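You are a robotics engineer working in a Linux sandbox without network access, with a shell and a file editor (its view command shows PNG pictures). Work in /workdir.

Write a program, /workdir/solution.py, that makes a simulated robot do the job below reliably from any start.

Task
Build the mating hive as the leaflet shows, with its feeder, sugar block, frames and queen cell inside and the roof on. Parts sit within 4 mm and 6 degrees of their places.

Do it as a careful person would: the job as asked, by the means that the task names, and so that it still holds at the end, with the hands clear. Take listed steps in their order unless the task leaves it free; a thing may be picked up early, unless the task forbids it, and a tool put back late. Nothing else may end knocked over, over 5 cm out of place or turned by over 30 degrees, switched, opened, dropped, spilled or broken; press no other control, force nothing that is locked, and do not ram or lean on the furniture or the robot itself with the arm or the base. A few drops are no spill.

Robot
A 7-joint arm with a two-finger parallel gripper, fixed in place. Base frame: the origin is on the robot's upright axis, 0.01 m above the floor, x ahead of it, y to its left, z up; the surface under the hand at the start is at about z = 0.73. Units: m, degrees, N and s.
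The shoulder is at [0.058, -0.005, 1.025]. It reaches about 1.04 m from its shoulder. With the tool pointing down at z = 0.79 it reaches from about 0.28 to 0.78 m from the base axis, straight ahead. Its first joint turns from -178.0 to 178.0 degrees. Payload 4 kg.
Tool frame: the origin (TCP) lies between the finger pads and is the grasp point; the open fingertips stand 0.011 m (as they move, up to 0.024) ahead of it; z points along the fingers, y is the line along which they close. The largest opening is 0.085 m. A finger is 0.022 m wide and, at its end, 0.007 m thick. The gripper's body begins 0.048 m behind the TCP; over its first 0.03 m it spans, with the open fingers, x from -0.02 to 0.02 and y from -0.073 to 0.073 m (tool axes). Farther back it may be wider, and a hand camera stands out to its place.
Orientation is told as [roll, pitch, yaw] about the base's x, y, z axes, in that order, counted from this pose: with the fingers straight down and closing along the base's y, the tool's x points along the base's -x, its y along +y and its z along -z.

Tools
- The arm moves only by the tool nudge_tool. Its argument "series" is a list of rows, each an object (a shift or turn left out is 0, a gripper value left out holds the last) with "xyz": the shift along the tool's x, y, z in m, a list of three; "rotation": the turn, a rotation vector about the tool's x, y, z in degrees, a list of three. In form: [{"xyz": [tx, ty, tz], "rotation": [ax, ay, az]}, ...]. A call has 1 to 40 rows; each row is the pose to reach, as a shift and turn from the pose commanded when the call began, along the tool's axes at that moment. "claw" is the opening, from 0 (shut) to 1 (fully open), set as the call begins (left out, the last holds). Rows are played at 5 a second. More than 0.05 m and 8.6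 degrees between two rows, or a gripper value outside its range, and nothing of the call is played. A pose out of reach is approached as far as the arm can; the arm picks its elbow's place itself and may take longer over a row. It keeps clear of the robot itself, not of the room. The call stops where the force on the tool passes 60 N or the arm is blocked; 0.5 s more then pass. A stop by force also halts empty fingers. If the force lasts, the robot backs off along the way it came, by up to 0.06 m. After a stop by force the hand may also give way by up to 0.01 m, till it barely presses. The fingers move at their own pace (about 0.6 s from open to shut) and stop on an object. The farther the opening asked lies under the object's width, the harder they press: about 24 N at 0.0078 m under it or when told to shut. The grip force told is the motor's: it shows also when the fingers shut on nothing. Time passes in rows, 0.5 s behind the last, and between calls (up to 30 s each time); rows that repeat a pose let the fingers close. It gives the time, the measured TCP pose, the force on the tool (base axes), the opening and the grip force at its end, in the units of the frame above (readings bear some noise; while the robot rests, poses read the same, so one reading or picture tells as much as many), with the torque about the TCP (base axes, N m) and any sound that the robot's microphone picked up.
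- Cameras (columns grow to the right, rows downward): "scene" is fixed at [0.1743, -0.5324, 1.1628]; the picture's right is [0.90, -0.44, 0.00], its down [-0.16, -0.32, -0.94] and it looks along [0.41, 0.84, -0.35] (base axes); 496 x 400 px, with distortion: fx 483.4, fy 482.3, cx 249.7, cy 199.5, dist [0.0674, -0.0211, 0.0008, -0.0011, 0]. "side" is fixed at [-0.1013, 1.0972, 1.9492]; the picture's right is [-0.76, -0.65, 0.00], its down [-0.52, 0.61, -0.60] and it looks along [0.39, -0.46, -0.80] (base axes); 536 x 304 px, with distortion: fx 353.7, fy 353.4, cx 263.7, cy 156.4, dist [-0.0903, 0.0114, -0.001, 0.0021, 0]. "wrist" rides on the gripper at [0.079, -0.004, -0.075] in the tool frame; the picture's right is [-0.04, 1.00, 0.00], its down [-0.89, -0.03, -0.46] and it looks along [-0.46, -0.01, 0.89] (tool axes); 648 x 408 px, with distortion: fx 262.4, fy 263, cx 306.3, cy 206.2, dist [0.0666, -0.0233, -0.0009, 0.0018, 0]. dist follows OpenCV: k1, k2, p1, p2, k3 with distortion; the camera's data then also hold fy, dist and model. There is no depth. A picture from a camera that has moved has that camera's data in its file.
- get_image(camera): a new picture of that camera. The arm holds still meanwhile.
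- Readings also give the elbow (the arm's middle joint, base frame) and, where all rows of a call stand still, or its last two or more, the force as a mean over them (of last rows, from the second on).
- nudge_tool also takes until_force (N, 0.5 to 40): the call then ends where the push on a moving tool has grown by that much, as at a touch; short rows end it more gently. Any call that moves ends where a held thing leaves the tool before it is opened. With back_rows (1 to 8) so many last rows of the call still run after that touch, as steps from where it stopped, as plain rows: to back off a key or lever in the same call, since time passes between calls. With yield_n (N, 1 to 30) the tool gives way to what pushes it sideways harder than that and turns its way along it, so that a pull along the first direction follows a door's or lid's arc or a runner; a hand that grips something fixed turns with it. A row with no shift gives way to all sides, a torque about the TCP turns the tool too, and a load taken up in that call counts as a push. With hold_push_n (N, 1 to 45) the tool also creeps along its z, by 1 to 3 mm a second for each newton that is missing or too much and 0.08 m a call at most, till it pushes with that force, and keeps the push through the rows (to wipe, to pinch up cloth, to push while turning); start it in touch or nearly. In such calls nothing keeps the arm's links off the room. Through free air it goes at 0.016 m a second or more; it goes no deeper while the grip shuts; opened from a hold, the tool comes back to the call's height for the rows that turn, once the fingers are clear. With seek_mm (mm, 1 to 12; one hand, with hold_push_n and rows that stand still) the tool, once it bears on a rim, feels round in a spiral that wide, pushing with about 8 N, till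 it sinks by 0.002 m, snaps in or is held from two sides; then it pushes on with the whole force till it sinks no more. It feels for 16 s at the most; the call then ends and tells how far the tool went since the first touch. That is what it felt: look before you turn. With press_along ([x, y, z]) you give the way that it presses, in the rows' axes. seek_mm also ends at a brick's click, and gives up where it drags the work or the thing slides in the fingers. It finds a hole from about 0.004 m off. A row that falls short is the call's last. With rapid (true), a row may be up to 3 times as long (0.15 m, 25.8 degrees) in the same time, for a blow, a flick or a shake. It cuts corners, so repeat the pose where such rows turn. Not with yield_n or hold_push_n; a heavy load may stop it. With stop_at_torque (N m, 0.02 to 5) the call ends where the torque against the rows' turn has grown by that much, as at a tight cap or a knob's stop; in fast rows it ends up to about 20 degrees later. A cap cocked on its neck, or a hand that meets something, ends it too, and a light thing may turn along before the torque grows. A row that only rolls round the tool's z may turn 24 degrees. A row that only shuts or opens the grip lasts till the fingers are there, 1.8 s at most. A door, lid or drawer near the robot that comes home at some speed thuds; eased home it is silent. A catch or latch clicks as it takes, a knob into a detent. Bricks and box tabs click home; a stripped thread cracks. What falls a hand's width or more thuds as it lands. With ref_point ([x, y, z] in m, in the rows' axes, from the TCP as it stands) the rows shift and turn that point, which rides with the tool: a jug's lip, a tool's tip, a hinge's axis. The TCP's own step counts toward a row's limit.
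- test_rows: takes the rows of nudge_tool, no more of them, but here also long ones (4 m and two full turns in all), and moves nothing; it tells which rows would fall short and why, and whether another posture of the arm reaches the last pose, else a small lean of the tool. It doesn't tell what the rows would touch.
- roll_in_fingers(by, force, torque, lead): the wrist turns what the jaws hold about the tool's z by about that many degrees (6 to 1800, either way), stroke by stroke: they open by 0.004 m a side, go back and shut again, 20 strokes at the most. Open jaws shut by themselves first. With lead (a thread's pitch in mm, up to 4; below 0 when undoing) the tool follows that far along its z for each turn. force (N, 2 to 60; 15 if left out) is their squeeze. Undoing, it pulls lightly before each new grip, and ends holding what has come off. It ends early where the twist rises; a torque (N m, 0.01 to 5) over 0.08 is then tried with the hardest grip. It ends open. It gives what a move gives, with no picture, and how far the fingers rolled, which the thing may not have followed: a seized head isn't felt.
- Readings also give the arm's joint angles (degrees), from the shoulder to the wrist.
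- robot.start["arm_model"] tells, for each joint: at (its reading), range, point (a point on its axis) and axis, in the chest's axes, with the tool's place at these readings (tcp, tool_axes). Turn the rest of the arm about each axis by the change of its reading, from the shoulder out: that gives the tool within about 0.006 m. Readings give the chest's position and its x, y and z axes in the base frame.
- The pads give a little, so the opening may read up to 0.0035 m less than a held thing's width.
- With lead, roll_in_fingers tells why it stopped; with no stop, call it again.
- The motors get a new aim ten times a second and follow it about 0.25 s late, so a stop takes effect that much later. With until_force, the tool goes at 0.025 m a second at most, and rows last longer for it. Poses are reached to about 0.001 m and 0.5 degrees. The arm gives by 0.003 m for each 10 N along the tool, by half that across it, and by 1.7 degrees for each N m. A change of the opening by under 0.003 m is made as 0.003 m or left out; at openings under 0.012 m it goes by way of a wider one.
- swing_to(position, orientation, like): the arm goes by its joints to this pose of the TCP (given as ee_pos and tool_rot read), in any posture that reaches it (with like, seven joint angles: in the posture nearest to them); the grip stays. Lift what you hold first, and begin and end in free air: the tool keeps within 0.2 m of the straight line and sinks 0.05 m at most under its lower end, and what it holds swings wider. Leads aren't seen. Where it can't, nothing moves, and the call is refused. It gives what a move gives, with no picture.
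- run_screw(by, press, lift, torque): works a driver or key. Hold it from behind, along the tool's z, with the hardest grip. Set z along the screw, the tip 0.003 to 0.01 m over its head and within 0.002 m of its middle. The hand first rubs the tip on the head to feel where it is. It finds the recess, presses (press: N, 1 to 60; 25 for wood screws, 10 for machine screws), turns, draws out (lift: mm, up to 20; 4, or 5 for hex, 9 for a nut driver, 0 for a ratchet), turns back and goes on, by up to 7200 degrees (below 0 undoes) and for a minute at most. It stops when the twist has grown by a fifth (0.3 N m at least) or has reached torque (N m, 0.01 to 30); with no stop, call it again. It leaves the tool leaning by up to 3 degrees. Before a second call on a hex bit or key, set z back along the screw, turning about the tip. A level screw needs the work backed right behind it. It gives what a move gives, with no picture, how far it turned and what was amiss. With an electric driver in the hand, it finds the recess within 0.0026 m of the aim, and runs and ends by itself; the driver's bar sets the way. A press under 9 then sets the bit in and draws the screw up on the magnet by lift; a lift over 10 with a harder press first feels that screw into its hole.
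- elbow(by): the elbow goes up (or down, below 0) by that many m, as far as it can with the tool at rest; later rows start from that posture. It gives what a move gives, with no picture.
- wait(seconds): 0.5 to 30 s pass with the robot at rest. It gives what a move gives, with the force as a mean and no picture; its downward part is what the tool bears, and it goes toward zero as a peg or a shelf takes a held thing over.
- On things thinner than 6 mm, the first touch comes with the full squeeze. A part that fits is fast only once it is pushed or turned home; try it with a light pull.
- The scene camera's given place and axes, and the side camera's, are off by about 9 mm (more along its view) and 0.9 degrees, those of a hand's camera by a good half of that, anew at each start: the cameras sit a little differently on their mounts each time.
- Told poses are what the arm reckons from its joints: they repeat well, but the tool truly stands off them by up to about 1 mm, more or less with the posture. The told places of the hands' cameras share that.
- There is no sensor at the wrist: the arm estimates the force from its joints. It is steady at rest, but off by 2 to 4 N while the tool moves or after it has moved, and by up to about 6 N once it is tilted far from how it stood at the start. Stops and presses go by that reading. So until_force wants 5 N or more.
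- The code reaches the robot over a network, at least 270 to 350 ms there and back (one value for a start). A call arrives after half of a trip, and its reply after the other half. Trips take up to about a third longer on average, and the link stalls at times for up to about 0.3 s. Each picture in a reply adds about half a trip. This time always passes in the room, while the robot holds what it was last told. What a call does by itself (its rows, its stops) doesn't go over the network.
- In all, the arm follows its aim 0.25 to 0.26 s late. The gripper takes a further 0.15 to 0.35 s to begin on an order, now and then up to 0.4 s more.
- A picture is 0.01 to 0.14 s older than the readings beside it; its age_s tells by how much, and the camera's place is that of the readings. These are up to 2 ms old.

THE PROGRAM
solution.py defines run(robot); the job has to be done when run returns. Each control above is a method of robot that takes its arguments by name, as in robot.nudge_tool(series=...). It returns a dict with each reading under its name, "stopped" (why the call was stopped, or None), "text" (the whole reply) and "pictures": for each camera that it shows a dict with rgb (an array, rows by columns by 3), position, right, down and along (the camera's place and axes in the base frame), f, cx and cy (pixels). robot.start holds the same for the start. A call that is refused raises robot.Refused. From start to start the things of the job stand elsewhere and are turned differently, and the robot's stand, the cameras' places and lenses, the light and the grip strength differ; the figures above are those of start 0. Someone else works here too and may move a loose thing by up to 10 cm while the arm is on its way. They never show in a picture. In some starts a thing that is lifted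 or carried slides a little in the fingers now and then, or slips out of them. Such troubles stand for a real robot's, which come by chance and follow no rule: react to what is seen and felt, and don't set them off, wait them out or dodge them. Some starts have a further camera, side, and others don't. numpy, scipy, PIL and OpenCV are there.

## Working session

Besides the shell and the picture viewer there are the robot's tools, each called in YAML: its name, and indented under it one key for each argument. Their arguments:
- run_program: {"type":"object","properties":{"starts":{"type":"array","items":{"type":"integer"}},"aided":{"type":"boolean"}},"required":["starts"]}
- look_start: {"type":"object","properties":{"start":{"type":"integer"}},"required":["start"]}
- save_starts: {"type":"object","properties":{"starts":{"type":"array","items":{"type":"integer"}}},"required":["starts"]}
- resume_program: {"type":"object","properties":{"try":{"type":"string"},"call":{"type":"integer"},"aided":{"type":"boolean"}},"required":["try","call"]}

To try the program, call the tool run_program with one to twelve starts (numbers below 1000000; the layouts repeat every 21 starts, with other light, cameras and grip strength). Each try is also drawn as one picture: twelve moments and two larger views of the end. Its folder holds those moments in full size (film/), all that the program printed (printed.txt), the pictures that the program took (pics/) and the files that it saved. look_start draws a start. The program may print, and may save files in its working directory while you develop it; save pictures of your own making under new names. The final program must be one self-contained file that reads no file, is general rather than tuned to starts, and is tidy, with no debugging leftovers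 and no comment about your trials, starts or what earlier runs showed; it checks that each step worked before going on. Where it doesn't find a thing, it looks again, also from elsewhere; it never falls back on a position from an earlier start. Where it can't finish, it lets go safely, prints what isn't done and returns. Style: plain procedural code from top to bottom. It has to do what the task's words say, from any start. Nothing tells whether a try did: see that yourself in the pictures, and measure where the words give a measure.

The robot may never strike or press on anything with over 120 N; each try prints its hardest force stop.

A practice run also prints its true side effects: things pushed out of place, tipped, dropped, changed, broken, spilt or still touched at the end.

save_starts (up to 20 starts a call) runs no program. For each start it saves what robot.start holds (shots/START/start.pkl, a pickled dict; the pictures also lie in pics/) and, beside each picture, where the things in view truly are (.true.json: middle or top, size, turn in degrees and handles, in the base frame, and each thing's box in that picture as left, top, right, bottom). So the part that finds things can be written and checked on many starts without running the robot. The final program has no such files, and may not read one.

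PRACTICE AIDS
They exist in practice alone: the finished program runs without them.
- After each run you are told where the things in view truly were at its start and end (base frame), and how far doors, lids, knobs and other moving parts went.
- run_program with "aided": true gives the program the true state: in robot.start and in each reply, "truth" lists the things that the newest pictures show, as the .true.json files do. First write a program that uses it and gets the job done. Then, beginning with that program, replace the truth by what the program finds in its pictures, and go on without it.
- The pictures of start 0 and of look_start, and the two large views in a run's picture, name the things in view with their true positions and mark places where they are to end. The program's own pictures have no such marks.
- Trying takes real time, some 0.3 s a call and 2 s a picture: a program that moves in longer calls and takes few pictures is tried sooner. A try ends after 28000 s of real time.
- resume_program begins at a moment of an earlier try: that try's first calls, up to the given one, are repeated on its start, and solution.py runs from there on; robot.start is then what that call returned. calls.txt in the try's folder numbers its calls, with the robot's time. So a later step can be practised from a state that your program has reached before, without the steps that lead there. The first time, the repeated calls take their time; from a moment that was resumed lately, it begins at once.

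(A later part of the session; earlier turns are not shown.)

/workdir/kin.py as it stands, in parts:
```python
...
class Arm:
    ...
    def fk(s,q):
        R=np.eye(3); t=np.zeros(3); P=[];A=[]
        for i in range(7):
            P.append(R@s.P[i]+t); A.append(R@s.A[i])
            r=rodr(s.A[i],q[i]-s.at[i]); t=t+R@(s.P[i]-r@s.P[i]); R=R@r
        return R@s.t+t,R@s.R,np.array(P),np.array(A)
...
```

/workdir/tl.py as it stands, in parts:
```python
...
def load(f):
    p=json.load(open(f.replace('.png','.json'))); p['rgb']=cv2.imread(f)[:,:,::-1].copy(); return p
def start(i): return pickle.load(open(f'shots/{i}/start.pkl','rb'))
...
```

run_program:
  starts: [0,1,2,3,4,5,6,7,9,10,11,13]
  aided: true

```text
start 0: the program ran to its end; ended at 48 s after 20 calls; force stops 0; side effects: none; picture: runs/009_start0/film.png
truly, at the start (base frame, m): hive floor middle [0.53, 0.476, 0.791], turned -89.0 degrees; notched hive wall middle [0.728, 0.09, 0.788], turned 114.0 degrees; notched hive wall middle [0.769, 0.109, 0.788], turned 114.0 degrees; entrance wall middle [0.619, 0.063, 0.788], turned 114.0 degrees; end wall middle [0.586, 0.136, 0.788], turned 114.0 degrees; comb frame middle [0.603, 0.099, 0.782], turned 114.0 degrees; comb frame middle [0.636, 0.026, 0.782], turned 114.0 degrees; comb frame middle [0.668, -0.046, 0.782], turned 114.0 degrees; queen excluder middle [0.652, -0.01, 0.782], turned 114.0 degrees; hive feeder middle [0.347, 0.539, 0.759], turned -75.0 degrees; sugar block middle [0.662, 0.258, 0.766], turned 103.0 degrees; inner cover middle [0.399, -0.005, 0.741], turned -77.0 degrees; queen cell middle [0.325, 0.349, 0.751], turned -125.0 degrees; feed hole bung middle [0.359, 0.242, 0.768], turned 13.0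 degrees; hive roof middle [0.424, 0.788, 0.763], turned -142.0 degrees; hive parts stand middle [0.673, 0.065, 0.745], turned -66.0 degrees
truly, at the end (base frame, m): hive floor middle [0.53, 0.476, 0.791], turned -89.0 degrees; notched hive wall middle [0.728, 0.09, 0.788], turned 114.0 degrees; notched hive wall middle [0.769, 0.109, 0.788], turned 114.0 degrees; entrance wall middle [0.619, 0.063, 0.788], turned 114.0 degrees; end wall middle [0.586, 0.136, 0.788], turned 114.0 degrees; comb frame middle [0.603, 0.099, 0.782], turned 114.0 degrees; comb frame middle [0.636, 0.026, 0.782], turned 114.0 degrees; comb frame middle [0.668, -0.046, 0.782], turned 114.0 degrees; queen excluder middle [0.652, -0.01, 0.782], turned 114.0 degrees; hive feeder middle [0.347, 0.539, 0.759], turned -75.0 degrees; sugar block middle [0.662, 0.258, 0.766], turned 103.0 degrees; inner cover middle [0.399, -0.005, 0.741], turned -77.0 degrees; queen cell middle [0.325, 0.349, 0.751], turned -125.0 degrees; feed hole bung middle [0.359, 0.242, 0.768], turned 13.0 degrees; hive roof middle [0.424, 0.788, 0.763], turned -142.0 degrees; leaflet middle [0.808, 0.5, 0.863], turned -89.0 degrees
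[-130    9  -24] 0.95 [ 0.8 -0.   0.3  0.1  0.2 -0.2]
[-130   27   12] 0.95 [ 0.8  0.2  1.3  0.  -0.1 -0.1]
[-52   9  24] 0.96 [ 0.3 -0.2  0.4 -0.2  0.1 -0.2]
[ 52  18 -24] 0.95 [ 0.  -0.2  0.5  0.1  0.  -0.1]
[130   9  24] 0.96 [ 0.3 -0.7  0.4  0.   0.1  0.1]
real 32 cpu 1 pictures 10

start 1: the program ran to its end; ended at 45 s after 20 calls; force stops 0; side effects: none; picture: runs/009_start1/film.png
truly, at the start (base frame, m): hive floor middle [0.661, -0.024, 0.793], turned 46.0 degrees; notched hive wall middle [0.737, 0.261, 0.79], turned 70.0 degrees; notched hive wall middle [0.779, 0.246, 0.79], turned 70.0 degrees; entrance wall middle [0.64, 0.318, 0.79], turned 70.0 degrees; end wall middle [0.668, 0.393, 0.79], turned 70.0 degrees; comb frame middle [0.654, 0.356, 0.784], turned 70.0 degrees; comb frame middle [0.626, 0.281, 0.784], turned 70.0 degrees; comb frame middle [0.599, 0.206, 0.784], turned 70.0 degrees; queen excluder middle [0.613, 0.243, 0.784], turned 70.0 degrees; hive feeder middle [0.432, -0.117, 0.761], turned -146.0 degrees; sugar block middle [0.498, 0.152, 0.768], turned 157.0 degrees; inner cover middle [0.465, -0.305, 0.743], turned -79.0 degrees; queen cell middle [0.389, 0.097, 0.753], turned -112.0 degrees; feed hole bung middle [0.428, 0.013, 0.77], turned -57.0 degrees; hive roof middle [0.686, -0.321, 0.764], turned -178.0 degrees; plug block middle [0.429, 0.031, 0.749], turned -93.0 degrees
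truly, at the end (base frame, m): hive floor middle [0.661, -0.024, 0.793], turned 46.0 degrees; notched hive wall middle [0.737, 0.261, 0.79], turned 70.0 degrees; notched hive wall middle [0.779, 0.246, 0.79], turned 70.0 degrees; entrance wall middle [0.64, 0.318, 0.79], turned 70.0 degrees; end wall middle [0.668, 0.393, 0.79], turned 70.0 degrees; comb frame middle [0.654, 0.356, 0.784], turned 70.0 degrees; comb frame middle [0.626, 0.281, 0.784], turned 70.0 degrees; comb frame middle [0.599, 0.206, 0.784], turned 70.0 degrees; queen excluder middle [0.613, 0.243, 0.784], turned 70.0 degrees; hive feeder middle [0.432, -0.117, 0.761], turned -146.0 degrees; sugar block middle [0.498, 0.152, 0.768], turned 157.0 degrees; inner cover middle [0.465, -0.305, 0.743], turned -79.0 degrees; queen cell middle [0.389, 0.097, 0.753], turned -112.0 degrees; feed hole bung middle [0.428, 0.013, 0.77], turned -57.0 degrees; hive roof middle [0.686, -0.321, 0.764], turned -178.0 degrees; leaflet middle [0.955, -0.008, 0.865], turned -92.0 degrees
[-130    0  -24] 0.96 [-0.1  0.4  0.1 -0.2  0.  -0.1]
[-78   9  24] 0.95 [-0.3  0.1  0.5 -0.  -0.2  0.1]
[ 26  27 -12] 0.95 [-0.7  0.2  0.1  0.1 -0.2 -0.2]
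[130   0 -24] 0.95 [-0.1 -0.   0.1  0.2  0.1  0.1]
[130   0  24] 0.96 [-0.1 -0.9 -0.1  0.1  0.   0. ]
real 31 cpu 1 pictures 10

start 2: the program ran to its end; ended at 27 s after 20 calls; force stops 0; side effects: none; picture: runs/009_start2/film.png
truly, at the start (base frame, m): hive floor middle [0.652, -0.083, 0.805], turned 83.0 degrees; notched hive wall middle [0.717, 0.19, 0.802], turned 83.0 degrees; notched hive wall middle [0.762, 0.184, 0.802], turned -96.0 degrees; entrance wall middle [0.611, 0.223, 0.802], turned 83.0 degrees; end wall middle [0.621, 0.302, 0.802], turned 83.0 degrees; comb frame middle [0.616, 0.263, 0.796], turned 83.0 degrees; comb frame middle [0.606, 0.183, 0.796], turned 83.0 degrees; comb frame middle [0.596, 0.104, 0.796], turned 83.0 degrees; queen excluder middle [0.601, 0.144, 0.796], turned -99.0 degrees; hive feeder middle [0.472, -0.057, 0.773], turned -103.0 degrees; sugar block middle [0.411, -0.135, 0.78], turned -2.0 degrees; inner cover middle [0.48, -0.406, 0.755], turned 92.0 degrees; queen cell middle [0.447, 0.046, 0.765], turned -39.0 degrees; feed hole bung middle [0.491, -0.254, 0.782], turned -103.0 degrees; hive roof middle [0.67, -0.463, 0.776], turned -81.0 degrees; plug block middle [0.488, -0.236, 0.761], turned -83.0 degrees
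truly, at the end (base frame, m): hive floor middle [0.652, -0.083, 0.805], turned 83.0 degrees; notched hive wall middle [0.717, 0.19, 0.802], turned 83.0 degrees; notched hive wall middle [0.762, 0.184, 0.802], turned -96.0 degrees; entrance wall middle [0.611, 0.223, 0.802], turned 83.0 degrees; end wall middle [0.621, 0.302, 0.802], turned 83.0 degrees; comb frame middle [0.616, 0.263, 0.796], turned 83.0 degrees; comb frame middle [0.606, 0.183, 0.796], turned 83.0 degrees; comb frame middle [0.596, 0.104, 0.796], turned 83.0 degrees; queen excluder middle [0.601, 0.144, 0.796], turned -99.0 degrees; hive feeder middle [0.472, -0.057, 0.773], turned -103.0 degrees; sugar block middle [0.411, -0.135, 0.78], turned -2.0 degrees; inner cover middle [0.48, -0.406, 0.755], turned 92.0 degrees; queen cell middle [0.447, 0.046, 0.765], turned -39.0 degrees; feed hole bung middle [0.491, -0.254, 0.782], turned -103.0 degrees; hive roof middle [0.67, -0.463, 0.776], turned -81.0 degrees; hive parts stand middle [0.658, 0.197, 0.759], turned -97.0 degrees
[-130    0  -24] 0.97 [ -74.5  221.    97.6    6.2  -31.7 -148.1]
[-130   27   12] 0.97 [  23.3  318.7   96.9   36.9   20.6 -145.5]
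[-26   0  24] 0.97 [-115.6  403.5   74.2   36.8   20.2 -145.5]
[ 52   0 -24] 0.98 [-113.3  138.    59.2   39.8   -9.4 -154.6]
[130  36  12] 0.96 [ -7.6 249.5 105.7 -77.5  -1.5 111.5]
real 21 cpu 1 pictures 10

start 3: the program ran to its end; ended at 43 s after 20 calls; force stops 0; side effects: none; picture: runs/009_start3/film.png
truly, at the start (base frame, m): hive floor middle [0.639, 0.014, 0.794], turned -60.0 degrees; notched hive wall middle [0.63, 0.367, 0.791], turned 103.0 degrees; notched hive wall middle [0.673, 0.377, 0.791], turned 103.0 degrees; entrance wall middle [0.5, 0.439, 0.791], turned 103.0 degrees; end wall middle [0.518, 0.362, 0.791], turned 103.0 degrees; comb frame middle [0.509, 0.4, 0.785], turned 103.0 degrees; comb frame middle [0.527, 0.323, 0.785], turned 103.0 degrees; comb frame middle [0.545, 0.245, 0.785], turned 103.0 degrees; queen excluder middle [0.536, 0.284, 0.785], turned -79.0 degrees; hive feeder middle [0.443, -0.123, 0.762], turned -177.0 degrees; sugar block middle [0.448, 0.095, 0.769], turned 127.0 degrees; inner cover middle [0.518, -0.338, 0.744], turned 93.0 degrees; queen cell middle [0.436, -0.039, 0.754], turned -87.0 degrees; feed hole bung middle [0.516, -0.082, 0.771], turned -136.0 degrees; hive roof middle [0.706, -0.298, 0.765], turned -79.0 degrees; hive parts stand middle [0.571, 0.353, 0.748], turned -77.0 degrees
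truly, at the end (base frame, m): hive floor middle [0.639, 0.014, 0.794], turned -60.0 degrees; notched hive wall middle [0.63, 0.367, 0.791], turned 103.0 degrees; notched hive wall middle [0.673, 0.377, 0.791], turned 103.0 degrees; entrance wall middle [0.5, 0.439, 0.791], turned 103.0 degrees; end wall middle [0.518, 0.362, 0.791], turned 103.0 degrees; comb frame middle [0.509, 0.4, 0.785], turned 103.0 degrees; comb frame middle [0.527, 0.323, 0.785], turned 103.0 degrees; comb frame middle [0.545, 0.245, 0.785], turned 103.0 degrees; queen excluder middle [0.536, 0.284, 0.785], turned -79.0 degrees; hive feeder middle [0.443, -0.123, 0.762], turned -177.0 degrees; sugar block middle [0.448, 0.095, 0.769], turned 127.0 degrees; inner cover middle [0.518, -0.338, 0.744], turned 93.0 degrees; queen cell middle [0.436, -0.039, 0.754], turned -87.0 degrees; feed hole bung middle [0.516, -0.082, 0.771], turned -136.0 degrees; hive roof middle [0.706, -0.298, 0.765], turned -79.0 degrees; plug block middle [0.508, -0.066, 0.75], turned -65.0 degrees
[-130    0  -24] 0.96 [-0.5 -0.9 -0.2 -0.2 -0.1 -0.1]
[-78  36  24] 0.95 [-0.6 -0.5  0.4 -0.2  0.1  0.1]
[ 0  0 24] 0.97 [-0.4 -0.9  0.2 -0.2 -0.1  0.1]
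[ 26   0 -24] 0.96 [-0.2 -1.  -0.3 -0.4 -0.  -0. ]
[130   9  12] 0.96 [-0.3  0.  -0.3 -0.1 -0.1 -0. ]
real 29 cpu 1 pictures 10

start 4: the program ran to its end; ended at 47 s after 20 calls; force stops 0; side effects: none; picture: runs/009_start4/film.png
truly, at the start (base frame, m): hive floor middle [0.623, 0.014, 0.807], turned -82.0 degrees; notched hive wall middle [0.536, 0.375, 0.804], turned 151.0 degrees; notched hive wall middle [0.539, 0.429, 0.804], turned 144.0 degrees; entrance wall middle [0.458, 0.32, 0.804], turned 147.0 degrees; end wall middle [0.392, 0.364, 0.804], turned 147.0 degrees; comb frame middle [0.425, 0.342, 0.798], turned 147.0 degrees; comb frame middle [0.492, 0.298, 0.798], turned 147.0 degrees; comb frame middle [0.559, 0.254, 0.798], turned 147.0 degrees; queen excluder middle [0.525, 0.276, 0.798], turned 147.0 degrees; hive feeder middle [0.512, -0.075, 0.775], turned 4.0 degrees; sugar block middle [0.727, 0.078, 0.782], turned -161.0 degrees; inner cover middle [0.518, -0.255, 0.757], turned 109.0 degrees; queen cell middle [0.449, -0.011, 0.767], turned -16.0 degrees; feed hole bung middle [0.438, 0.068, 0.784], turned 13.0 degrees; hive roof middle [0.763, -0.28, 0.779], turned 119.0 degrees
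truly, at the end (base frame, m): hive floor middle [0.623, 0.014, 0.807], turned -82.0 degrees; notched hive wall middle [0.536, 0.375, 0.804], turned 151.0 degrees; notched hive wall middle [0.539, 0.429, 0.804], turned 144.0 degrees; entrance wall middle [0.458, 0.32, 0.804], turned 147.0 degrees; end wall middle [0.392, 0.364, 0.804], turned 147.0 degrees; comb frame middle [0.425, 0.342, 0.798], turned 147.0 degrees; comb frame middle [0.492, 0.298, 0.798], turned 147.0 degrees; comb frame middle [0.559, 0.254, 0.798], turned 147.0 degrees; queen excluder middle [0.525, 0.276, 0.798], turned 147.0 degrees; hive feeder middle [0.512, -0.075, 0.775], turned 4.0 degrees; sugar block middle [0.727, 0.078, 0.782], turned -161.0 degrees; inner cover middle [0.518, -0.255, 0.757], turned 109.0 degrees; queen cell middle [0.449, -0.011, 0.767], turned -16.0 degrees; feed hole bung middle [0.438, 0.068, 0.784], turned 13.0 degrees; hive roof middle [0.763, -0.28, 0.779], turned 119.0 degrees; plug block middle [0.42, 0.068, 0.763], turned -2.0 degrees
[-130    0  -24] 0.96 [ 0.2 -0.3 -0.1  0.1  0.1 -0. ]
[-130   27   12] 0.96 [-0.1 -0.1  0.1 -0.1 -0.  -0.1]
[-26   0  24] 0.96 [ 0.3 -0.9  0.1  0.1 -0.2 -0. ]
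[ 78   0 -24] 0.97 [-0.1  0.2 -0.7  0.  -0.1  0. ]
[130  36  24] 0.95 [ 0.3 -0.1  0.2 -0.1  0.  -0.3]
real 31 cpu 1 pictures 10

start 5: the program ran to its end; ended at 44 s after 20 calls; force stops 0; side effects: none; picture: runs/009_start5/film.png
truly, at the start (base frame, m): hive floor middle [0.763, -0.026, 0.794], turned 90.0 degrees; notched hive wall middle [0.758, 0.356, 0.791], turned 110.0 degrees; notched hive wall middle [0.801, 0.372, 0.791], turned 110.0 degrees; entrance wall middle [0.621, 0.411, 0.791], turned 110.0 degrees; end wall middle [0.648, 0.336, 0.791], turned 110.0 degrees; comb frame middle [0.634, 0.374, 0.785], turned 110.0 degrees; comb frame middle [0.662, 0.299, 0.785], turned 110.0 degrees; comb frame middle [0.69, 0.224, 0.785], turned 110.0 degrees; queen excluder middle [0.676, 0.261, 0.785], turned 110.0 degrees; hive feeder middle [0.621, -0.137, 0.762], turned -173.0 degrees; sugar block middle [0.918, 0.173, 0.769], turned -121.0 degrees; inner cover middle [0.684, -0.333, 0.744], turned -95.0 degrees; queen cell middle [0.644, 0.134, 0.754], turned -137.0 degrees; feed hole bung middle [0.611, 0.07, 0.771], turned -71.0 degrees; hive roof middle [0.902, -0.371, 0.765], turned -98.0 degrees; plug block middle [0.593, 0.068, 0.75], turned 8.0 degrees
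truly, at the end (base frame, m): hive floor middle [0.763, -0.026, 0.794], turned 90.0 degrees; notched hive wall middle [0.758, 0.356, 0.791], turned 110.0 degrees; notched hive wall middle [0.801, 0.372, 0.791], turned 110.0 degrees; entrance wall middle [0.621, 0.411, 0.791], turned 110.0 degrees; end wall middle [0.648, 0.336, 0.791], turned 110.0 degrees; comb frame middle [0.634, 0.374, 0.785], turned 110.0 degrees; comb frame middle [0.662, 0.299, 0.785], turned 110.0 degrees; comb frame middle [0.69, 0.224, 0.785], turned 110.0 degrees; queen excluder middle [0.676, 0.261, 0.785], turned 110.0 degrees; hive feeder middle [0.621, -0.137, 0.762], turned -173.0 degrees; sugar block middle [0.918, 0.173, 0.769], turned -121.0 degrees; inner cover middle [0.684, -0.333, 0.744], turned -95.0 degrees; queen cell middle [0.644, 0.134, 0.754], turned -137.0 degrees; feed hole bung middle [0.611, 0.07, 0.771], turned -71.0 degrees; hive roof middle [0.902, -0.371, 0.765], turned -98.0 degrees; plug block middle [0.593, 0.068, 0.75], turned 8.0 degrees
[-130    9    0] 0.98 [-0.4 -0.2 -0.2  0.2  0.1  0.1]
[-52  27  24] 0.96 [-0.3 -0.6  0.3 -0.3  0.1 -0.2]
[  0  18 -12] 0.95 [-0.1 -0.4 -0.9 -0.1  0.2  0. ]
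[52  9 24] 0.95 [ 0.1  0.2  0.3  0.  -0.1  0.2]
[130  27 -24] 0.96 [-0.4  0.2  0.2  0.3  0.1  0.2]
real 30 cpu 1 pictures 10

start 6: the program ran to its end; ended at 48 s after 20 calls; force stops 0; side effects: none; picture: runs/009_start6/film.png
truly, at the start (base frame, m): hive floor middle [0.409, 0.405, 0.804], turned -25.0 degrees; notched hive wall middle [0.198, 0.643, 0.801], turned 145.0 degrees; notched hive wall middle [0.224, 0.68, 0.801], turned 145.0 degrees; entrance wall middle [0.053, 0.609, 0.801], turned -35.0 degrees; end wall middle [0.119, 0.564, 0.801], turned -35.0 degrees; comb frame middle [0.086, 0.586, 0.795], turned 145.0 degrees; comb frame middle [0.152, 0.541, 0.795], turned 145.0 degrees; comb frame middle [0.218, 0.495, 0.795], turned 145.0 degrees; queen excluder middle [0.185, 0.518, 0.795], turned 145.0 degrees; hive feeder middle [0.46, 0.522, 0.772], turned 66.0 degrees; sugar block middle [0.234, 0.307, 0.779], turned 127.0 degrees; inner cover middle [0.597, 0.108, 0.754], turned -32.0 degrees; queen cell middle [0.636, 0.487, 0.764], turned -89.0 degrees; feed hole bung middle [0.382, 0.204, 0.781], turned -139.0 degrees; hive roof middle [0.822, 0.279, 0.775], turned 70.0 degrees; plug block middle [0.37, 0.217, 0.76], turned -47.0 degrees
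truly, at the end (base frame, m): hive floor middle [0.409, 0.405, 0.804], turned -25.0 degrees; notched hive wall middle [0.198, 0.643, 0.801], turned 145.0 degrees; notched hive wall middle [0.224, 0.68, 0.801], turned 145.0 degrees; entrance wall middle [0.053, 0.609, 0.801], turned -35.0 degrees; end wall middle [0.119, 0.564, 0.801], turned -35.0 degrees; comb frame middle [0.086, 0.586, 0.795], turned 145.0 degrees; comb frame middle [0.152, 0.541, 0.795], turned 145.0 degrees; comb frame middle [0.218, 0.495, 0.795], turned 145.0 degrees; queen excluder middle [0.185, 0.518, 0.795], turned 145.0 degrees; hive feeder middle [0.46, 0.522, 0.772], turned 66.0 degrees; sugar block middle [0.234, 0.307, 0.779], turned 127.0 degrees; inner cover middle [0.597, 0.108, 0.754], turned -32.0 degrees; queen cell middle [0.636, 0.487, 0.764], turned -89.0 degrees; feed hole bung middle [0.382, 0.204, 0.781], turned -139.0 degrees; hive roof middle [0.822, 0.279, 0.775], turned 70.0 degrees; plug block middle [0.37, 0.217, 0.76], turned -47.0 degrees
[-130    0  -24] 0.96 [ 0.3  0.1  0.1  0.2 -0.  -0.1]
[-52  18  24] 0.95 [ 0.4 -0.9  0.6 -0.1  0.  -0.2]
[-52  27 -12] 0.96 [-0.1 -0.4 -0.2  0.3  0.2 -0.2]
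[ 52  18 -24] 0.96 [ 0.1  0.1 -0.2 -0.1  0.   0.2]
[130   0  24] 0.96 [-0.3 -0.2 -0.1 -0.1  0.1  0.1]
real 30 cpu 1 pictures 10

start 7: the program ran to its end; ended at 43 s after 20 calls; force stops 0; side effects: none; picture: runs/009_start7/film.png
truly, at the start (base frame, m): hive floor middle [0.709, -0.097, 0.793], turned -105.0 degrees; notched hive wall middle [0.803, 0.211, 0.79], turned 79.0 degrees; notched hive wall middle [0.847, 0.202, 0.79], turned 79.0 degrees; entrance wall middle [0.699, 0.252, 0.79], turned 79.0 degrees; end wall middle [0.707, 0.332, 0.79], turned 79.0 degrees; comb frame middle [0.706, 0.291, 0.784], turned 79.0 degrees; comb frame middle [0.691, 0.212, 0.784], turned 79.0 degrees; comb frame middle [0.676, 0.134, 0.784], turned 79.0 degrees; queen excluder middle [0.683, 0.173, 0.784], turned -100.0 degrees; hive feeder middle [0.512, 0.187, 0.761], turned 145.0 degrees; sugar block middle [0.441, -0.003, 0.768], turned -120.0 degrees; inner cover middle [0.45, -0.351, 0.743], turned -89.0 degrees; queen cell middle [0.339, -0.321, 0.753], turned 92.0 degrees; feed hole bung middle [0.433, -0.174, 0.77], turned 62.0 degrees; hive roof middle [0.631, -0.44, 0.765], turned 72.0 degrees; hive parts stand middle [0.744, 0.222, 0.747], turned -101.0 degrees
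truly, at the end (base frame, m): hive floor middle [0.709, -0.097, 0.793], turned -105.0 degrees; notched hive wall middle [0.803, 0.211, 0.79], turned 79.0 degrees; notched hive wall middle [0.847, 0.202, 0.79], turned 79.0 degrees; entrance wall middle [0.699, 0.252, 0.79], turned 79.0 degrees; end wall middle [0.707, 0.332, 0.79], turned 79.0 degrees; comb frame middle [0.706, 0.291, 0.784], turned 79.0 degrees; comb frame middle [0.691, 0.212, 0.784], turned 79.0 degrees; comb frame middle [0.676, 0.134, 0.784], turned 79.0 degrees; queen excluder middle [0.683, 0.173, 0.784], turned -100.0 degrees; hive feeder middle [0.512, 0.187, 0.761], turned 145.0 degrees; sugar block middle [0.441, -0.003, 0.768], turned -120.0 degrees; inner cover middle [0.45, -0.351, 0.743], turned -89.0 degrees; queen cell middle [0.339, -0.321, 0.753], turned 92.0 degrees; feed hole bung middle [0.433, -0.174, 0.77], turned 62.0 degrees; hive roof middle [0.631, -0.44, 0.765], turned 72.0 degrees; leaflet middle [0.92, -0.196, 0.865], turned -107.0 degrees
[-130    9  -24] 0.95 [-0.  -0.1  0.4 -0.   0.1  0.3]
[-130   27   12] 0.96 [ 0.5  0.2  0.8 -0.2  0.1  0.1]
[-52   0  24] 0.96 [ 0.4  0.5 -0.  -0.1  0.2  0.2]
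[ 52   0 -24] 0.96 [-0.1 -0.  -0.7 -0.2 -0.   0.2]
[130   9  24] 0.95 [ 0.2 -0.1  0.2  0.  -0.1  0.2]
real 30 cpu 1 pictures 10

start 9: the program ran to its end; ended at 44 s after 20 calls; force stops 0; side effects: none; picture: runs/009_start9/film.png
truly, at the start (base frame, m): hive floor middle [0.678, 0.019, 0.808], turned -78.0 degrees; notched hive wall middle [0.644, 0.315, 0.805], turned 100.0 degrees; notched hive wall middle [0.688, 0.323, 0.805], turned 100.0 degrees; entrance wall middle [0.532, 0.316, 0.805], turned 100.0 degrees; end wall middle [0.518, 0.395, 0.805], turned -79.0 degrees; comb frame middle [0.525, 0.356, 0.798], turned -81.0 degrees; comb frame middle [0.539, 0.277, 0.798], turned 100.0 degrees; comb frame middle [0.552, 0.198, 0.798], turned 100.0 degrees; queen excluder middle [0.546, 0.237, 0.798], turned 100.0 degrees; hive feeder middle [0.824, -0.113, 0.776], turned -25.0 degrees; sugar block middle [0.482, 0.09, 0.783], turned -22.0 degrees; inner cover middle [0.583, -0.353, 0.758], turned -49.0 degrees; queen cell middle [0.546, -0.125, 0.768], turned -175.0 degrees; feed hole bung middle [0.505, -0.079, 0.785], turned -168.0 degrees; hive roof middle [0.827, -0.272, 0.779], turned -179.0 degrees; plug block middle [0.507, -0.061, 0.764], turned -97.0 degrees
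truly, at the end (base frame, m): hive floor middle [0.678, 0.019, 0.808], turned -78.0 degrees; notched hive wall middle [0.644, 0.315, 0.805], turned 100.0 degrees; notched hive wall middle [0.688, 0.323, 0.805], turned 100.0 degrees; entrance wall middle [0.532, 0.316, 0.805], turned 100.0 degrees; end wall middle [0.518, 0.395, 0.805], turned -79.0 degrees; comb frame middle [0.525, 0.356, 0.798], turned -81.0 degrees; comb frame middle [0.539, 0.277, 0.798], turned 100.0 degrees; comb frame middle [0.552, 0.198, 0.798], turned 100.0 degrees; queen excluder middle [0.546, 0.237, 0.798], turned 100.0 degrees; hive feeder middle [0.824, -0.113, 0.776], turned -25.0 degrees; sugar block middle [0.482, 0.09, 0.783], turned -22.0 degrees; inner cover middle [0.583, -0.353, 0.758], turned -49.0 degrees; queen cell middle [0.546, -0.125, 0.768], turned -175.0 degrees; feed hole bung middle [0.505, -0.079, 0.785], turned -168.0 degrees; hive roof middle [0.827, -0.272, 0.779], turned -179.0 degrees; plug block middle [0.507, -0.061, 0.764], turned -97.0 degrees
[-130    0  -24] 0.98 [ 0.2  0.   0.5 -0.2  0.1  0.2]
[-52  36  24] 0.95 [-0.  -0.1  0.1 -0.1  0.2  0.2]
[ 0  0 12] 0.99 [ 0.   0.8  0.3 -0.1 -0.2  0.1]
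[ 52  18 -24] 0.96 [-0.2  0.4  0.  -0.2 -0.1 -0.2]
[130   0  24] 0.97 [-0.   0.1  0.8  0.1  0.  -0.1]
real 29 cpu 1 pictures 10

start 10: the program ran to its end; ended at 33 s after 20 calls; force stops 0; side effects: none; picture: runs/009_start10/film.png
truly, at the start (base frame, m): hive floor middle [0.686, -0.102, 0.797], turned -101.0 degrees; notched hive wall middle [0.713, 0.239, 0.794], turned 78.0 degrees; notched hive wall middle [0.78, 0.217, 0.794], turned 80.0 degrees; entrance wall middle [0.645, 0.343, 0.794], turned -100.0 degrees; end wall middle [0.631, 0.265, 0.794], turned -100.0 degrees; comb frame middle [0.638, 0.304, 0.788], turned 80.0 degrees; comb frame middle [0.623, 0.225, 0.788], turned 80.0 degrees; comb frame middle [0.609, 0.147, 0.788], turned 80.0 degrees; queen excluder middle [0.616, 0.186, 0.788], turned 79.0 degrees; hive feeder middle [0.49, 0.09, 0.765], turned -14.0 degrees; sugar block middle [0.557, -0.005, 0.772], turned -1.0 degrees; inner cover middle [0.559, -0.39, 0.747], turned 76.0 degrees; queen cell middle [0.82, -0.098, 0.757], turned -29.0 degrees; feed hole bung middle [0.529, -0.195, 0.774], turned -80.0 degrees; hive roof middle [0.816, -0.463, 0.769], turned -134.0 degrees; plug block middle [0.537, -0.179, 0.753], turned -117.0 degrees
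truly, at the end (base frame, m): hive floor middle [0.686, -0.102, 0.797], turned -101.0 degrees; notched hive wall middle [0.713, 0.239, 0.794], turned 78.0 degrees; notched hive wall middle [0.78, 0.217, 0.794], turned 80.0 degrees; entrance wall middle [0.645, 0.343, 0.794], turned -100.0 degrees; end wall middle [0.631, 0.265, 0.794], turned -100.0 degrees; comb frame middle [0.638, 0.304, 0.788], turned 80.0 degrees; comb frame middle [0.623, 0.225, 0.788], turned 80.0 degrees; comb frame middle [0.609, 0.147, 0.788], turned 80.0 degrees; queen excluder middle [0.616, 0.186, 0.788], turned 79.0 degrees; hive feeder middle [0.49, 0.09, 0.765], turned -14.0 degrees; sugar block middle [0.557, -0.005, 0.772], turned -1.0 degrees; inner cover middle [0.559, -0.39, 0.747], turned 76.0 degrees; queen cell middle [0.82, -0.098, 0.757], turned -29.0 degrees; feed hole bung middle [0.529, -0.195, 0.774], turned -80.0 degrees; hive roof middle [0.816, -0.463, 0.769], turned -134.0 degrees; hive parts stand middle [0.676, 0.236, 0.751], turned -100.0 degrees
[-130    9  -24] 0.96 [ 67.5 -80.8  33.2  47.8  -7.8 -89. ]
[-78  36  24] 0.95 [104.5 169.7  31.6  47.6  -7.9 -89.1]
[ 26   0 -24] 0.97 [  24.7    7.1   56.2   57.2   -9.2 -155.9]
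[130   0  12] 0.97 [-32.3 206.9  61.1 -53.5 -32.8 114.7]
[130  36 -24] 0.95 [ 59.1  76.8  81.7 -54.9  25.1  97.9]
real 25 cpu 1 pictures 10

start 11: the program ran to its end; ended at 48 s after 20 calls; force stops 0; side effects: none; picture: runs/009_start11/film.png
truly, at the start (base frame, m): hive floor middle [0.77, 0.056, 0.796], turned -177.0 degrees; notched hive wall middle [0.672, 0.388, 0.793], turned 98.0 degrees; notched hive wall middle [0.717, 0.395, 0.793], turned 98.0 degrees; entrance wall middle [0.549, 0.472, 0.793], turned 98.0 degrees; end wall middle [0.561, 0.393, 0.793], turned 98.0 degrees; comb frame middle [0.555, 0.432, 0.787], turned 98.0 degrees; comb frame middle [0.566, 0.353, 0.787], turned 98.0 degrees; comb frame middle [0.578, 0.274, 0.787], turned 98.0 degrees; queen excluder middle [0.572, 0.313, 0.787], turned 98.0 degrees; hive feeder middle [0.714, -0.108, 0.764], turned -70.0 degrees; sugar block middle [0.574, -0.072, 0.771], turned 16.0 degrees; inner cover middle [0.608, -0.318, 0.746], turned -89.0 degrees; queen cell middle [0.486, -0.018, 0.756], turned 16.0 degrees; feed hole bung middle [0.552, 0.086, 0.773], turned 122.0 degrees; hive roof middle [0.811, -0.367, 0.767], turned 105.0 degrees; plug block middle [0.534, 0.087, 0.752], turned -3.0 degrees
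truly, at the end (base frame, m): hive floor middle [0.77, 0.056, 0.796], turned -177.0 degrees; notched hive wall middle [0.672, 0.388, 0.793], turned 98.0 degrees; notched hive wall middle [0.717, 0.395, 0.793], turned 98.0 degrees; entrance wall middle [0.549, 0.472, 0.793], turned 98.0 degrees; end wall middle [0.561, 0.393, 0.793], turned 98.0 degrees; comb frame middle [0.555, 0.432, 0.787], turned 98.0 degrees; comb frame middle [0.566, 0.353, 0.787], turned 98.0 degrees; comb frame middle [0.578, 0.274, 0.787], turned 98.0 degrees; queen excluder middle [0.572, 0.313, 0.787], turned 98.0 degrees; hive feeder middle [0.714, -0.108, 0.764], turned -70.0 degrees; sugar block middle [0.574, -0.072, 0.771], turned 16.0 degrees; inner cover middle [0.608, -0.318, 0.746], turned -89.0 degrees; queen cell middle [0.486, -0.018, 0.756], turned 16.0 degrees; feed hole bung middle [0.552, 0.086, 0.773], turned 122.0 degrees; hive roof middle [0.811, -0.367, 0.767], turned 105.0 degrees; plug block middle [0.534, 0.087, 0.752], turned -3.0 degrees
[-130    9    0] 0.98 [-0.1 -0.4  0.   0.   0.1 -0. ]
[-52  27  24] 0.96 [-0.2 -0.2 -0.2 -0.1  0.1  0.2]
[  0   9 -24] 0.96 [-0.7  0.  -0.   0.2 -0.   0.2]
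[52  9 24] 0.96 [-0.1 -0.4  0.2  0.1 -0.1 -0.3]
[130  27 -24] 0.96 [-0.7  0.3  0.3  0.  -0.   0.1]
real 29 cpu 1 pictures 10

start 13: the program ran to its end; ended at 44 s after 20 calls; force stops 0; side effects: none; picture: runs/009_start13/film.png
truly, at the start (base frame, m): hive floor middle [0.629, 0.121, 0.794], turned -83.0 degrees; notched hive wall middle [0.61, 0.477, 0.791], turned 105.0 degrees; notched hive wall middle [0.654, 0.488, 0.791], turned 105.0 degrees; entrance wall middle [0.499, 0.469, 0.791], turned 105.0 degrees; end wall middle [0.479, 0.546, 0.791], turned 105.0 degrees; comb frame middle [0.489, 0.507, 0.785], turned 105.0 degrees; comb frame middle [0.509, 0.43, 0.785], turned 105.0 degrees; comb frame middle [0.529, 0.352, 0.785], turned 105.0 degrees; queen excluder middle [0.519, 0.391, 0.785], turned 105.0 degrees; hive feeder middle [0.787, 0.089, 0.762], turned 12.0 degrees; sugar block middle [0.446, 0.153, 0.769], turned -176.0 degrees; inner cover middle [0.647, -0.34, 0.744], turned 122.0 degrees; queen cell middle [0.515, -0.139, 0.754], turned -26.0 degrees; feed hole bung middle [0.508, -0.07, 0.771], turned -65.0 degrees; hive roof middle [0.928, -0.199, 0.766], turned -35.0 degrees
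truly, at the end (base frame, m): hive floor middle [0.629, 0.121, 0.794], turned -83.0 degrees; notched hive wall middle [0.61, 0.477, 0.791], turned 105.0 degrees; notched hive wall middle [0.654, 0.488, 0.791], turned 105.0 degrees; entrance wall middle [0.499, 0.469, 0.791], turned 105.0 degrees; end wall middle [0.479, 0.546, 0.791], turned 105.0 degrees; comb frame middle [0.489, 0.507, 0.785], turned 105.0 degrees; comb frame middle [0.509, 0.43, 0.785], turned 105.0 degrees; comb frame middle [0.529, 0.352, 0.785], turned 105.0 degrees; queen excluder middle [0.519, 0.391, 0.785], turned 105.0 degrees; hive feeder middle [0.787, 0.089, 0.762], turned 12.0 degrees; sugar block middle [0.446, 0.153, 0.769], turned -176.0 degrees; inner cover middle [0.647, -0.34, 0.744], turned 122.0 degrees; queen cell middle [0.515, -0.139, 0.754], turned -26.0 degrees; feed hole bung middle [0.508, -0.07, 0.771], turned -65.0 degrees; hive roof middle [0.928, -0.199, 0.766], turned -35.0 degrees; plug block middle [0.509, -0.052, 0.75], turned -93.0 degrees
[-130    0  -24] 0.96 [ 0.3 -0.7 -0.1  0.1 -0.2 -0.1]
[-52  27  24] 0.95 [ 0.2 -0.5 -0.3 -0.1  0.  -0.1]
[-26  27 -12] 0.95 [-0.1 -0.2 -0.5 -0.1 -0.1 -0. ]
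[ 52   0 -24] 0.95 [ 0.3 -0.3 -0.2  0.1 -0.2  0.2]
[130   0  24] 0.95 [ 0.4 -0.2 -0.4 -0.2  0.1  0.2]
real 28 cpu 1 pictures 10
```

```bash
ls /workdir/runs
```

```text
003_start6
004_start6
005_start8
007_start8
008_start14
009_start0
009_start1
009_start10
009_start11
009_start13
009_start2
009_start3
009_start4
009_start5
009_start6
009_start7
009_start9
```

```bash
cd /workdir; python - <<'E'
import pickle
for s in (2,10):
    L=pickle.load(open(f'runs/009_start{s}/log.pkl','rb'))
    for n,kw,r,x in L:
        if n=='nudge_tool': print(s,len(kw['series']),r['t'],r['joint angles'],r['wrist_force'],(r['stopped'] or '')[:150],[l[:200] for l in r['text'].split('\n') if 'reach' in l])
E
```

```text
2 24 4.2 [175.2, -55.0, 91.0, 56.9, 58.9, 107.2, 17.6] [-0.9, -1.0, -0.7]  ['out of reach, approached as far as the arm can: row 15 (row 15: joint 1 at its end (1 is at the shoulder); short by 0.011 m and 3.0 degrees)']
2 9 5.7 [175.2, -55.7, 89.7, 56.0, 61.1, 107.9, 17.3] [-2.0, 0.9, -1.1]  ['out of reach, approached as far as the arm can: row 1 (row 1: joint 1 at its end (1 is at the shoulder); short by 0.006 m and 1.0 degrees)']
2 9 7.3 [175.5, -56.0, 90.2, 54.4, 61.6, 108.1, 18.0] [-1.5, 0.7, 0.1]  ['out of reach, approached as far as the arm can: row 1 (row 1: joint 1 at its end (1 is at the shoulder); short by 0.007 m and 1.0 degrees)']
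2 9 8.8 [175.4, -56.1, 90.5, 53.3, 62.1, 107.9, 18.4] [-2.2, 0.8, 0.4]  ['out of reach, approached as far as the arm can: row 1 (row 1: joint 1 at its end (1 is at the shoulder); short by 0.007 m and 1.0 degrees)']
2 9 10.3 [175.1, -56.2, 90.7, 52.6, 62.5, 107.6, 18.6] [-1.6, -0.1, 0.1]  ['out of reach, approached as far as the arm can: row 1 (row 1: joint 1 at its end (1 is at the shoulder); short by 0.007 m and 1.0 degrees)']
2 27 11.9 [175.1, -56.1, 90.7, 52.6, 62.5, 107.6, 18.6] [-1.6, -0.1, 0.1]  ['out of reach, approached as far as the arm can: row 1 (row 1: joint 1 at its end (1 is at the shoulder); short by 0.0 m and 3.0 degrees)']
2 8 13.5 [175.1, -56.1, 90.7, 52.6, 62.5, 107.6, 18.6] [-1.6, -0.1, 0.0]  ['out of reach, approached as far as the arm can: row 1 (row 1: joint 1 at its end (1 is at the shoulder); short by 0.009 m and 3.0 degrees)']
2 22 19.3 [168.5, -50.0, 79.9, 99.6, 79.3, 94.8, 78.2] [-0.7, -1.1, 0.6]  []
2 18 24.0 [153.4, -87.6, 33.4, 104.8, 91.0, 117.3, 175.3] [0.1, -1.9, -0.3]  ['out of reach, approached as far as the arm can: row 14 (row 14: joint 6, 7 at its end (1 is at the shoulder); short by 0.006 m and 4.0 degrees)']
2 20 26.6 [156.6, -64.2, 59.1, 101.9, 87.2, 111.4, 175.3] [-0.5, -1.7, -0.2]  ['out of reach, approached as far as the arm can: row 6 (row 6: joint 7 at its end (1 is at the shoulder); short by 0.01 m and 5.0 degrees)']
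10 31 2.5 [145.8, -65.8, 62.2, 84.6, 65.6, 117.6, 175.4] [1.1, -0.6, -1.4]  ['out of reach, approached as far as the arm can: row 9 (row 9: joint 6, 7 at its end (1 is at the shoulder); short by 0.011 m and 8.0 degrees)']
10 9 5.6 [150.8, -46.7, 67.7, 100.8, 34.7, 91.5, 129.2] [0.3, -1.1, -3.1]  []
10 9 8.4 [175.4, -27.3, 93.4, 88.5, 14.0, 76.5, 114.8] [0.8, -2.0, -2.2]  ['out of reach, approached as far as the arm can: row 7 (row 7: joint 1 at its end (1 is at the shoulder); short by 0.022 m and 2.0 degrees)']
10 9 9.9 [175.7, -26.9, 94.0, 88.3, 13.6, 76.4, 114.8] [1.1, -1.2, -2.3]  ['out of reach, approached as far as the arm can: row 1 (row 1: joint 1 at its end (1 is at the shoulder); short by 0.012 m and 1.0 degrees)']
10 9 11.3 [175.4, -26.9, 93.9, 88.4, 13.4, 75.8, 114.5] [0.4, -0.4, -1.9]  ['out of reach, approached as far as the arm can: row 1 (row 1: joint 1 at its end (1 is at the shoulder); short by 0.012 m and 1.0 degrees)']
10 29 18.1 [160.6, -70.4, 97.7, 2.3, 58.0, 103.9, 140.7] [0.0, -1.8, -2.6]  ['out of reach, approached as far as the arm can: row 25 (row 25: joint 4 at its end (1 is at the shoulder); short by 0.006 m and 1.0 degrees)']
10 18 23.5 [157.7, -46.5, 113.4, 104.7, 101.9, 72.7, 77.2] [-1.7, -3.8, 1.3]  []
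10 24 27.3 [126.5, -80.4, 62.3, 92.7, 85.5, 73.9, 175.6] [-1.4, -2.5, -1.6]  ['out of reach, approached as far as the arm can: row 12 (row 12: joint 7 at its end (1 is at the shoulder); short by 0.004 m and 3.0 degrees)']
10 20 30.5 [133.6, -54.8, 80.9, 106.1, 92.3, 72.0, 175.2] [-0.3, -2.5, -1.7]  ['out of reach, approached as far as the arm can: row 9 (row 9: joint 7 at its end (1 is at the shoulder); short by 0.01 m and 7.0 degrees)']
10 9 32.0 [133.1, -54.3, 81.4, 106.4, 92.0, 71.0, 175.1] [-0.5, -2.9, -1.4]  ['out of reach, approached as far as the arm can: row 1 (row 1: joint 7 at its end (1 is at the shoulder); short by 0.007 m and 2.0 degrees)']
```

```bash
cd /workdir; python - <<'E'
import pickle,numpy as np
G={}; exec(open('solution.py').read(),G)
np.set_printoptions(precision=0,suppress=True,linewidth=170)
for s in (0,5,11):
    L=pickle.load(open(f'runs/009_start{s}/log.pkl','rb'))
    for n,kw,r,x in L:
        if n!='get_image':
            T=G['pose'](r['ee_pos'],G['Rotation'].from_euler('xyz',r['tool_rot'],degrees=True).as_matrix()@G['FINGERS_DOWN'])
            print(s,np.array(r['joint angles']),np.degrees(G['posture'](T)[1:]),round(np.degrees(G['polar'](T)[0])))
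import tl
from kin import Arm
a=Arm(tl.start(8)); t,R,P,A=a.fk(np.zeros(7)); np.set_printoptions(precision=4); print(t,R,P,A,sep='\n')
E
```

```text
0 [-20.  37. -55.  81.  30.  78. 144.] [  0.  72. 169.] 11
0 [-27.  25.  -8.  78.   5.  54.  -3.] [ 0. 54.  1.] -21
0 [ -5.  25. -16.  78.   9.  54.  -6.] [ 0. 53.  1.] 5
0 [ 16.  26. -24.  77.  15.  55. -10.] [ 0. 54.  0.] 31
0 [ 38.  28. -30.  77.  19.  56. -13.] [ 0. 54.  1.] 57
0 [ 60.  29. -38.  77.  25.  57. -17.] [ 0. 54.  0.] 83
0 [  69.   50.   13.   52.   16.   78. -149.] [  26.   79. -154.] 53
0 [  23.   29.  -15.   96.  -16.   32. -108.] [ 30.  35. -97.] 42
0 [ 14.  52. -31.  54.  -1.  75. -41.] [ 26.  78. -28.] 39
0 [ 52.  42. -25.  74.  50.  69.   7.] [33. 61. 17.] 52
0 [  9.  61. -60.  48.  26.  80. 129.] [ 26.  80. 153.] 39
5 [  3.  16. -32.  84.   8.  83. 145.] [  0.  83. 153.] 27
5 [41. 22. -4. 84.  4. 51. -6.] [ 2. 50. -5.] 43
5 [21. 21.  4. 84. -1. 51. -2.] [ 1. 51. -4.] 17
5 [ 2. 22. 15. 84. -7. 51.  3.] [ 2. 51. -4.] -9
5 [-18.  22.  23.  84. -12.  52.   6.] [ 1. 51. -4.] -35
5 [-39.  23.  32.  85. -16.  52.  10.] [ 1. 51. -4.] -61
5 [   6.   56.   31.   33.  -27.   87. -122.] [   0.   84. -130.] -2
5 [-20.  35.   2.  86. -45.  49.  -5.] [43. 48. -7.] -6
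5 [ 21.  38.  19.  76.   4.  52. -11.] [ 19.  54. -22.] 3
5 [-25.  51. -10.  50. -18.  78.  72.] [26. 79. 76.] -9
5 [21. 35.  7. 86. 38. 46. 88.] [43. 48. 85.] 2
11 [-38.  29. -65.  88.  27.  80. 152.] [  0.  74. 177.] 3
11 [-48.  22.  -4.  83.   4.  52.  -5.] [ 2. 51. -4.] -45
11 [-28.  22. -14.  83.   9.  52.  -9.] [ 1. 52. -3.] -19
11 [ -6.  23. -21.  82.  14.  52. -12.] [ 2. 51. -4.] 7
11 [ 14.  24. -29.  82.  18.  54. -16.] [ 1. 52. -4.] 33
11 [ 36.  26. -37.  82.  24.  55. -20.] [ 2. 52. -4.] 59
11 [   6.   55.    7.   31.   -6.   86. -129.] [   0.   85. -131.] 5
11 [-30.  39. -26.  83. -21.  42. -22.] [43. 49. -7.] 0
11 [ 22.  54.  -4.  43.  28.  84. -23.] [ 26.  83. -22.] 12
11 [-25.  56. -33.  44.   2.  79.  62.] [26. 82. 74.] -3
11 [ 12.  38. -19.  83.  56.  56.  78.] [43. 49. 85.] 9
[0.0603 0.0014 2.0692]
[[-1.     -0.0003  0.0001]
 [ 0.0003 -1.     -0.0001]
 [ 0.0001 -0.0001  1.    ]]
[[ 0.0601  0.0001  0.8963]
 [ 0.0601 -0.0053  1.0247]
 [ 0.0601 -0.0117  1.2351]
 [ 0.0602 -0.0053  1.4454]
 [ 0.0602  0.0011  1.6539]
 [ 0.0602  0.0013  1.7597]
 [ 0.0602  0.0014  1.9271]]
[[ 0.      0.      1.    ]
 [ 0.0002  1.      0.    ]
 [-0.     -0.     -1.    ]
 [ 0.0002  1.     -0.    ]
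 [-0.0001  0.     -1.    ]
 [ 0.0002  1.     -0.    ]
 [-0.0001  0.0001 -1.    ]]
```

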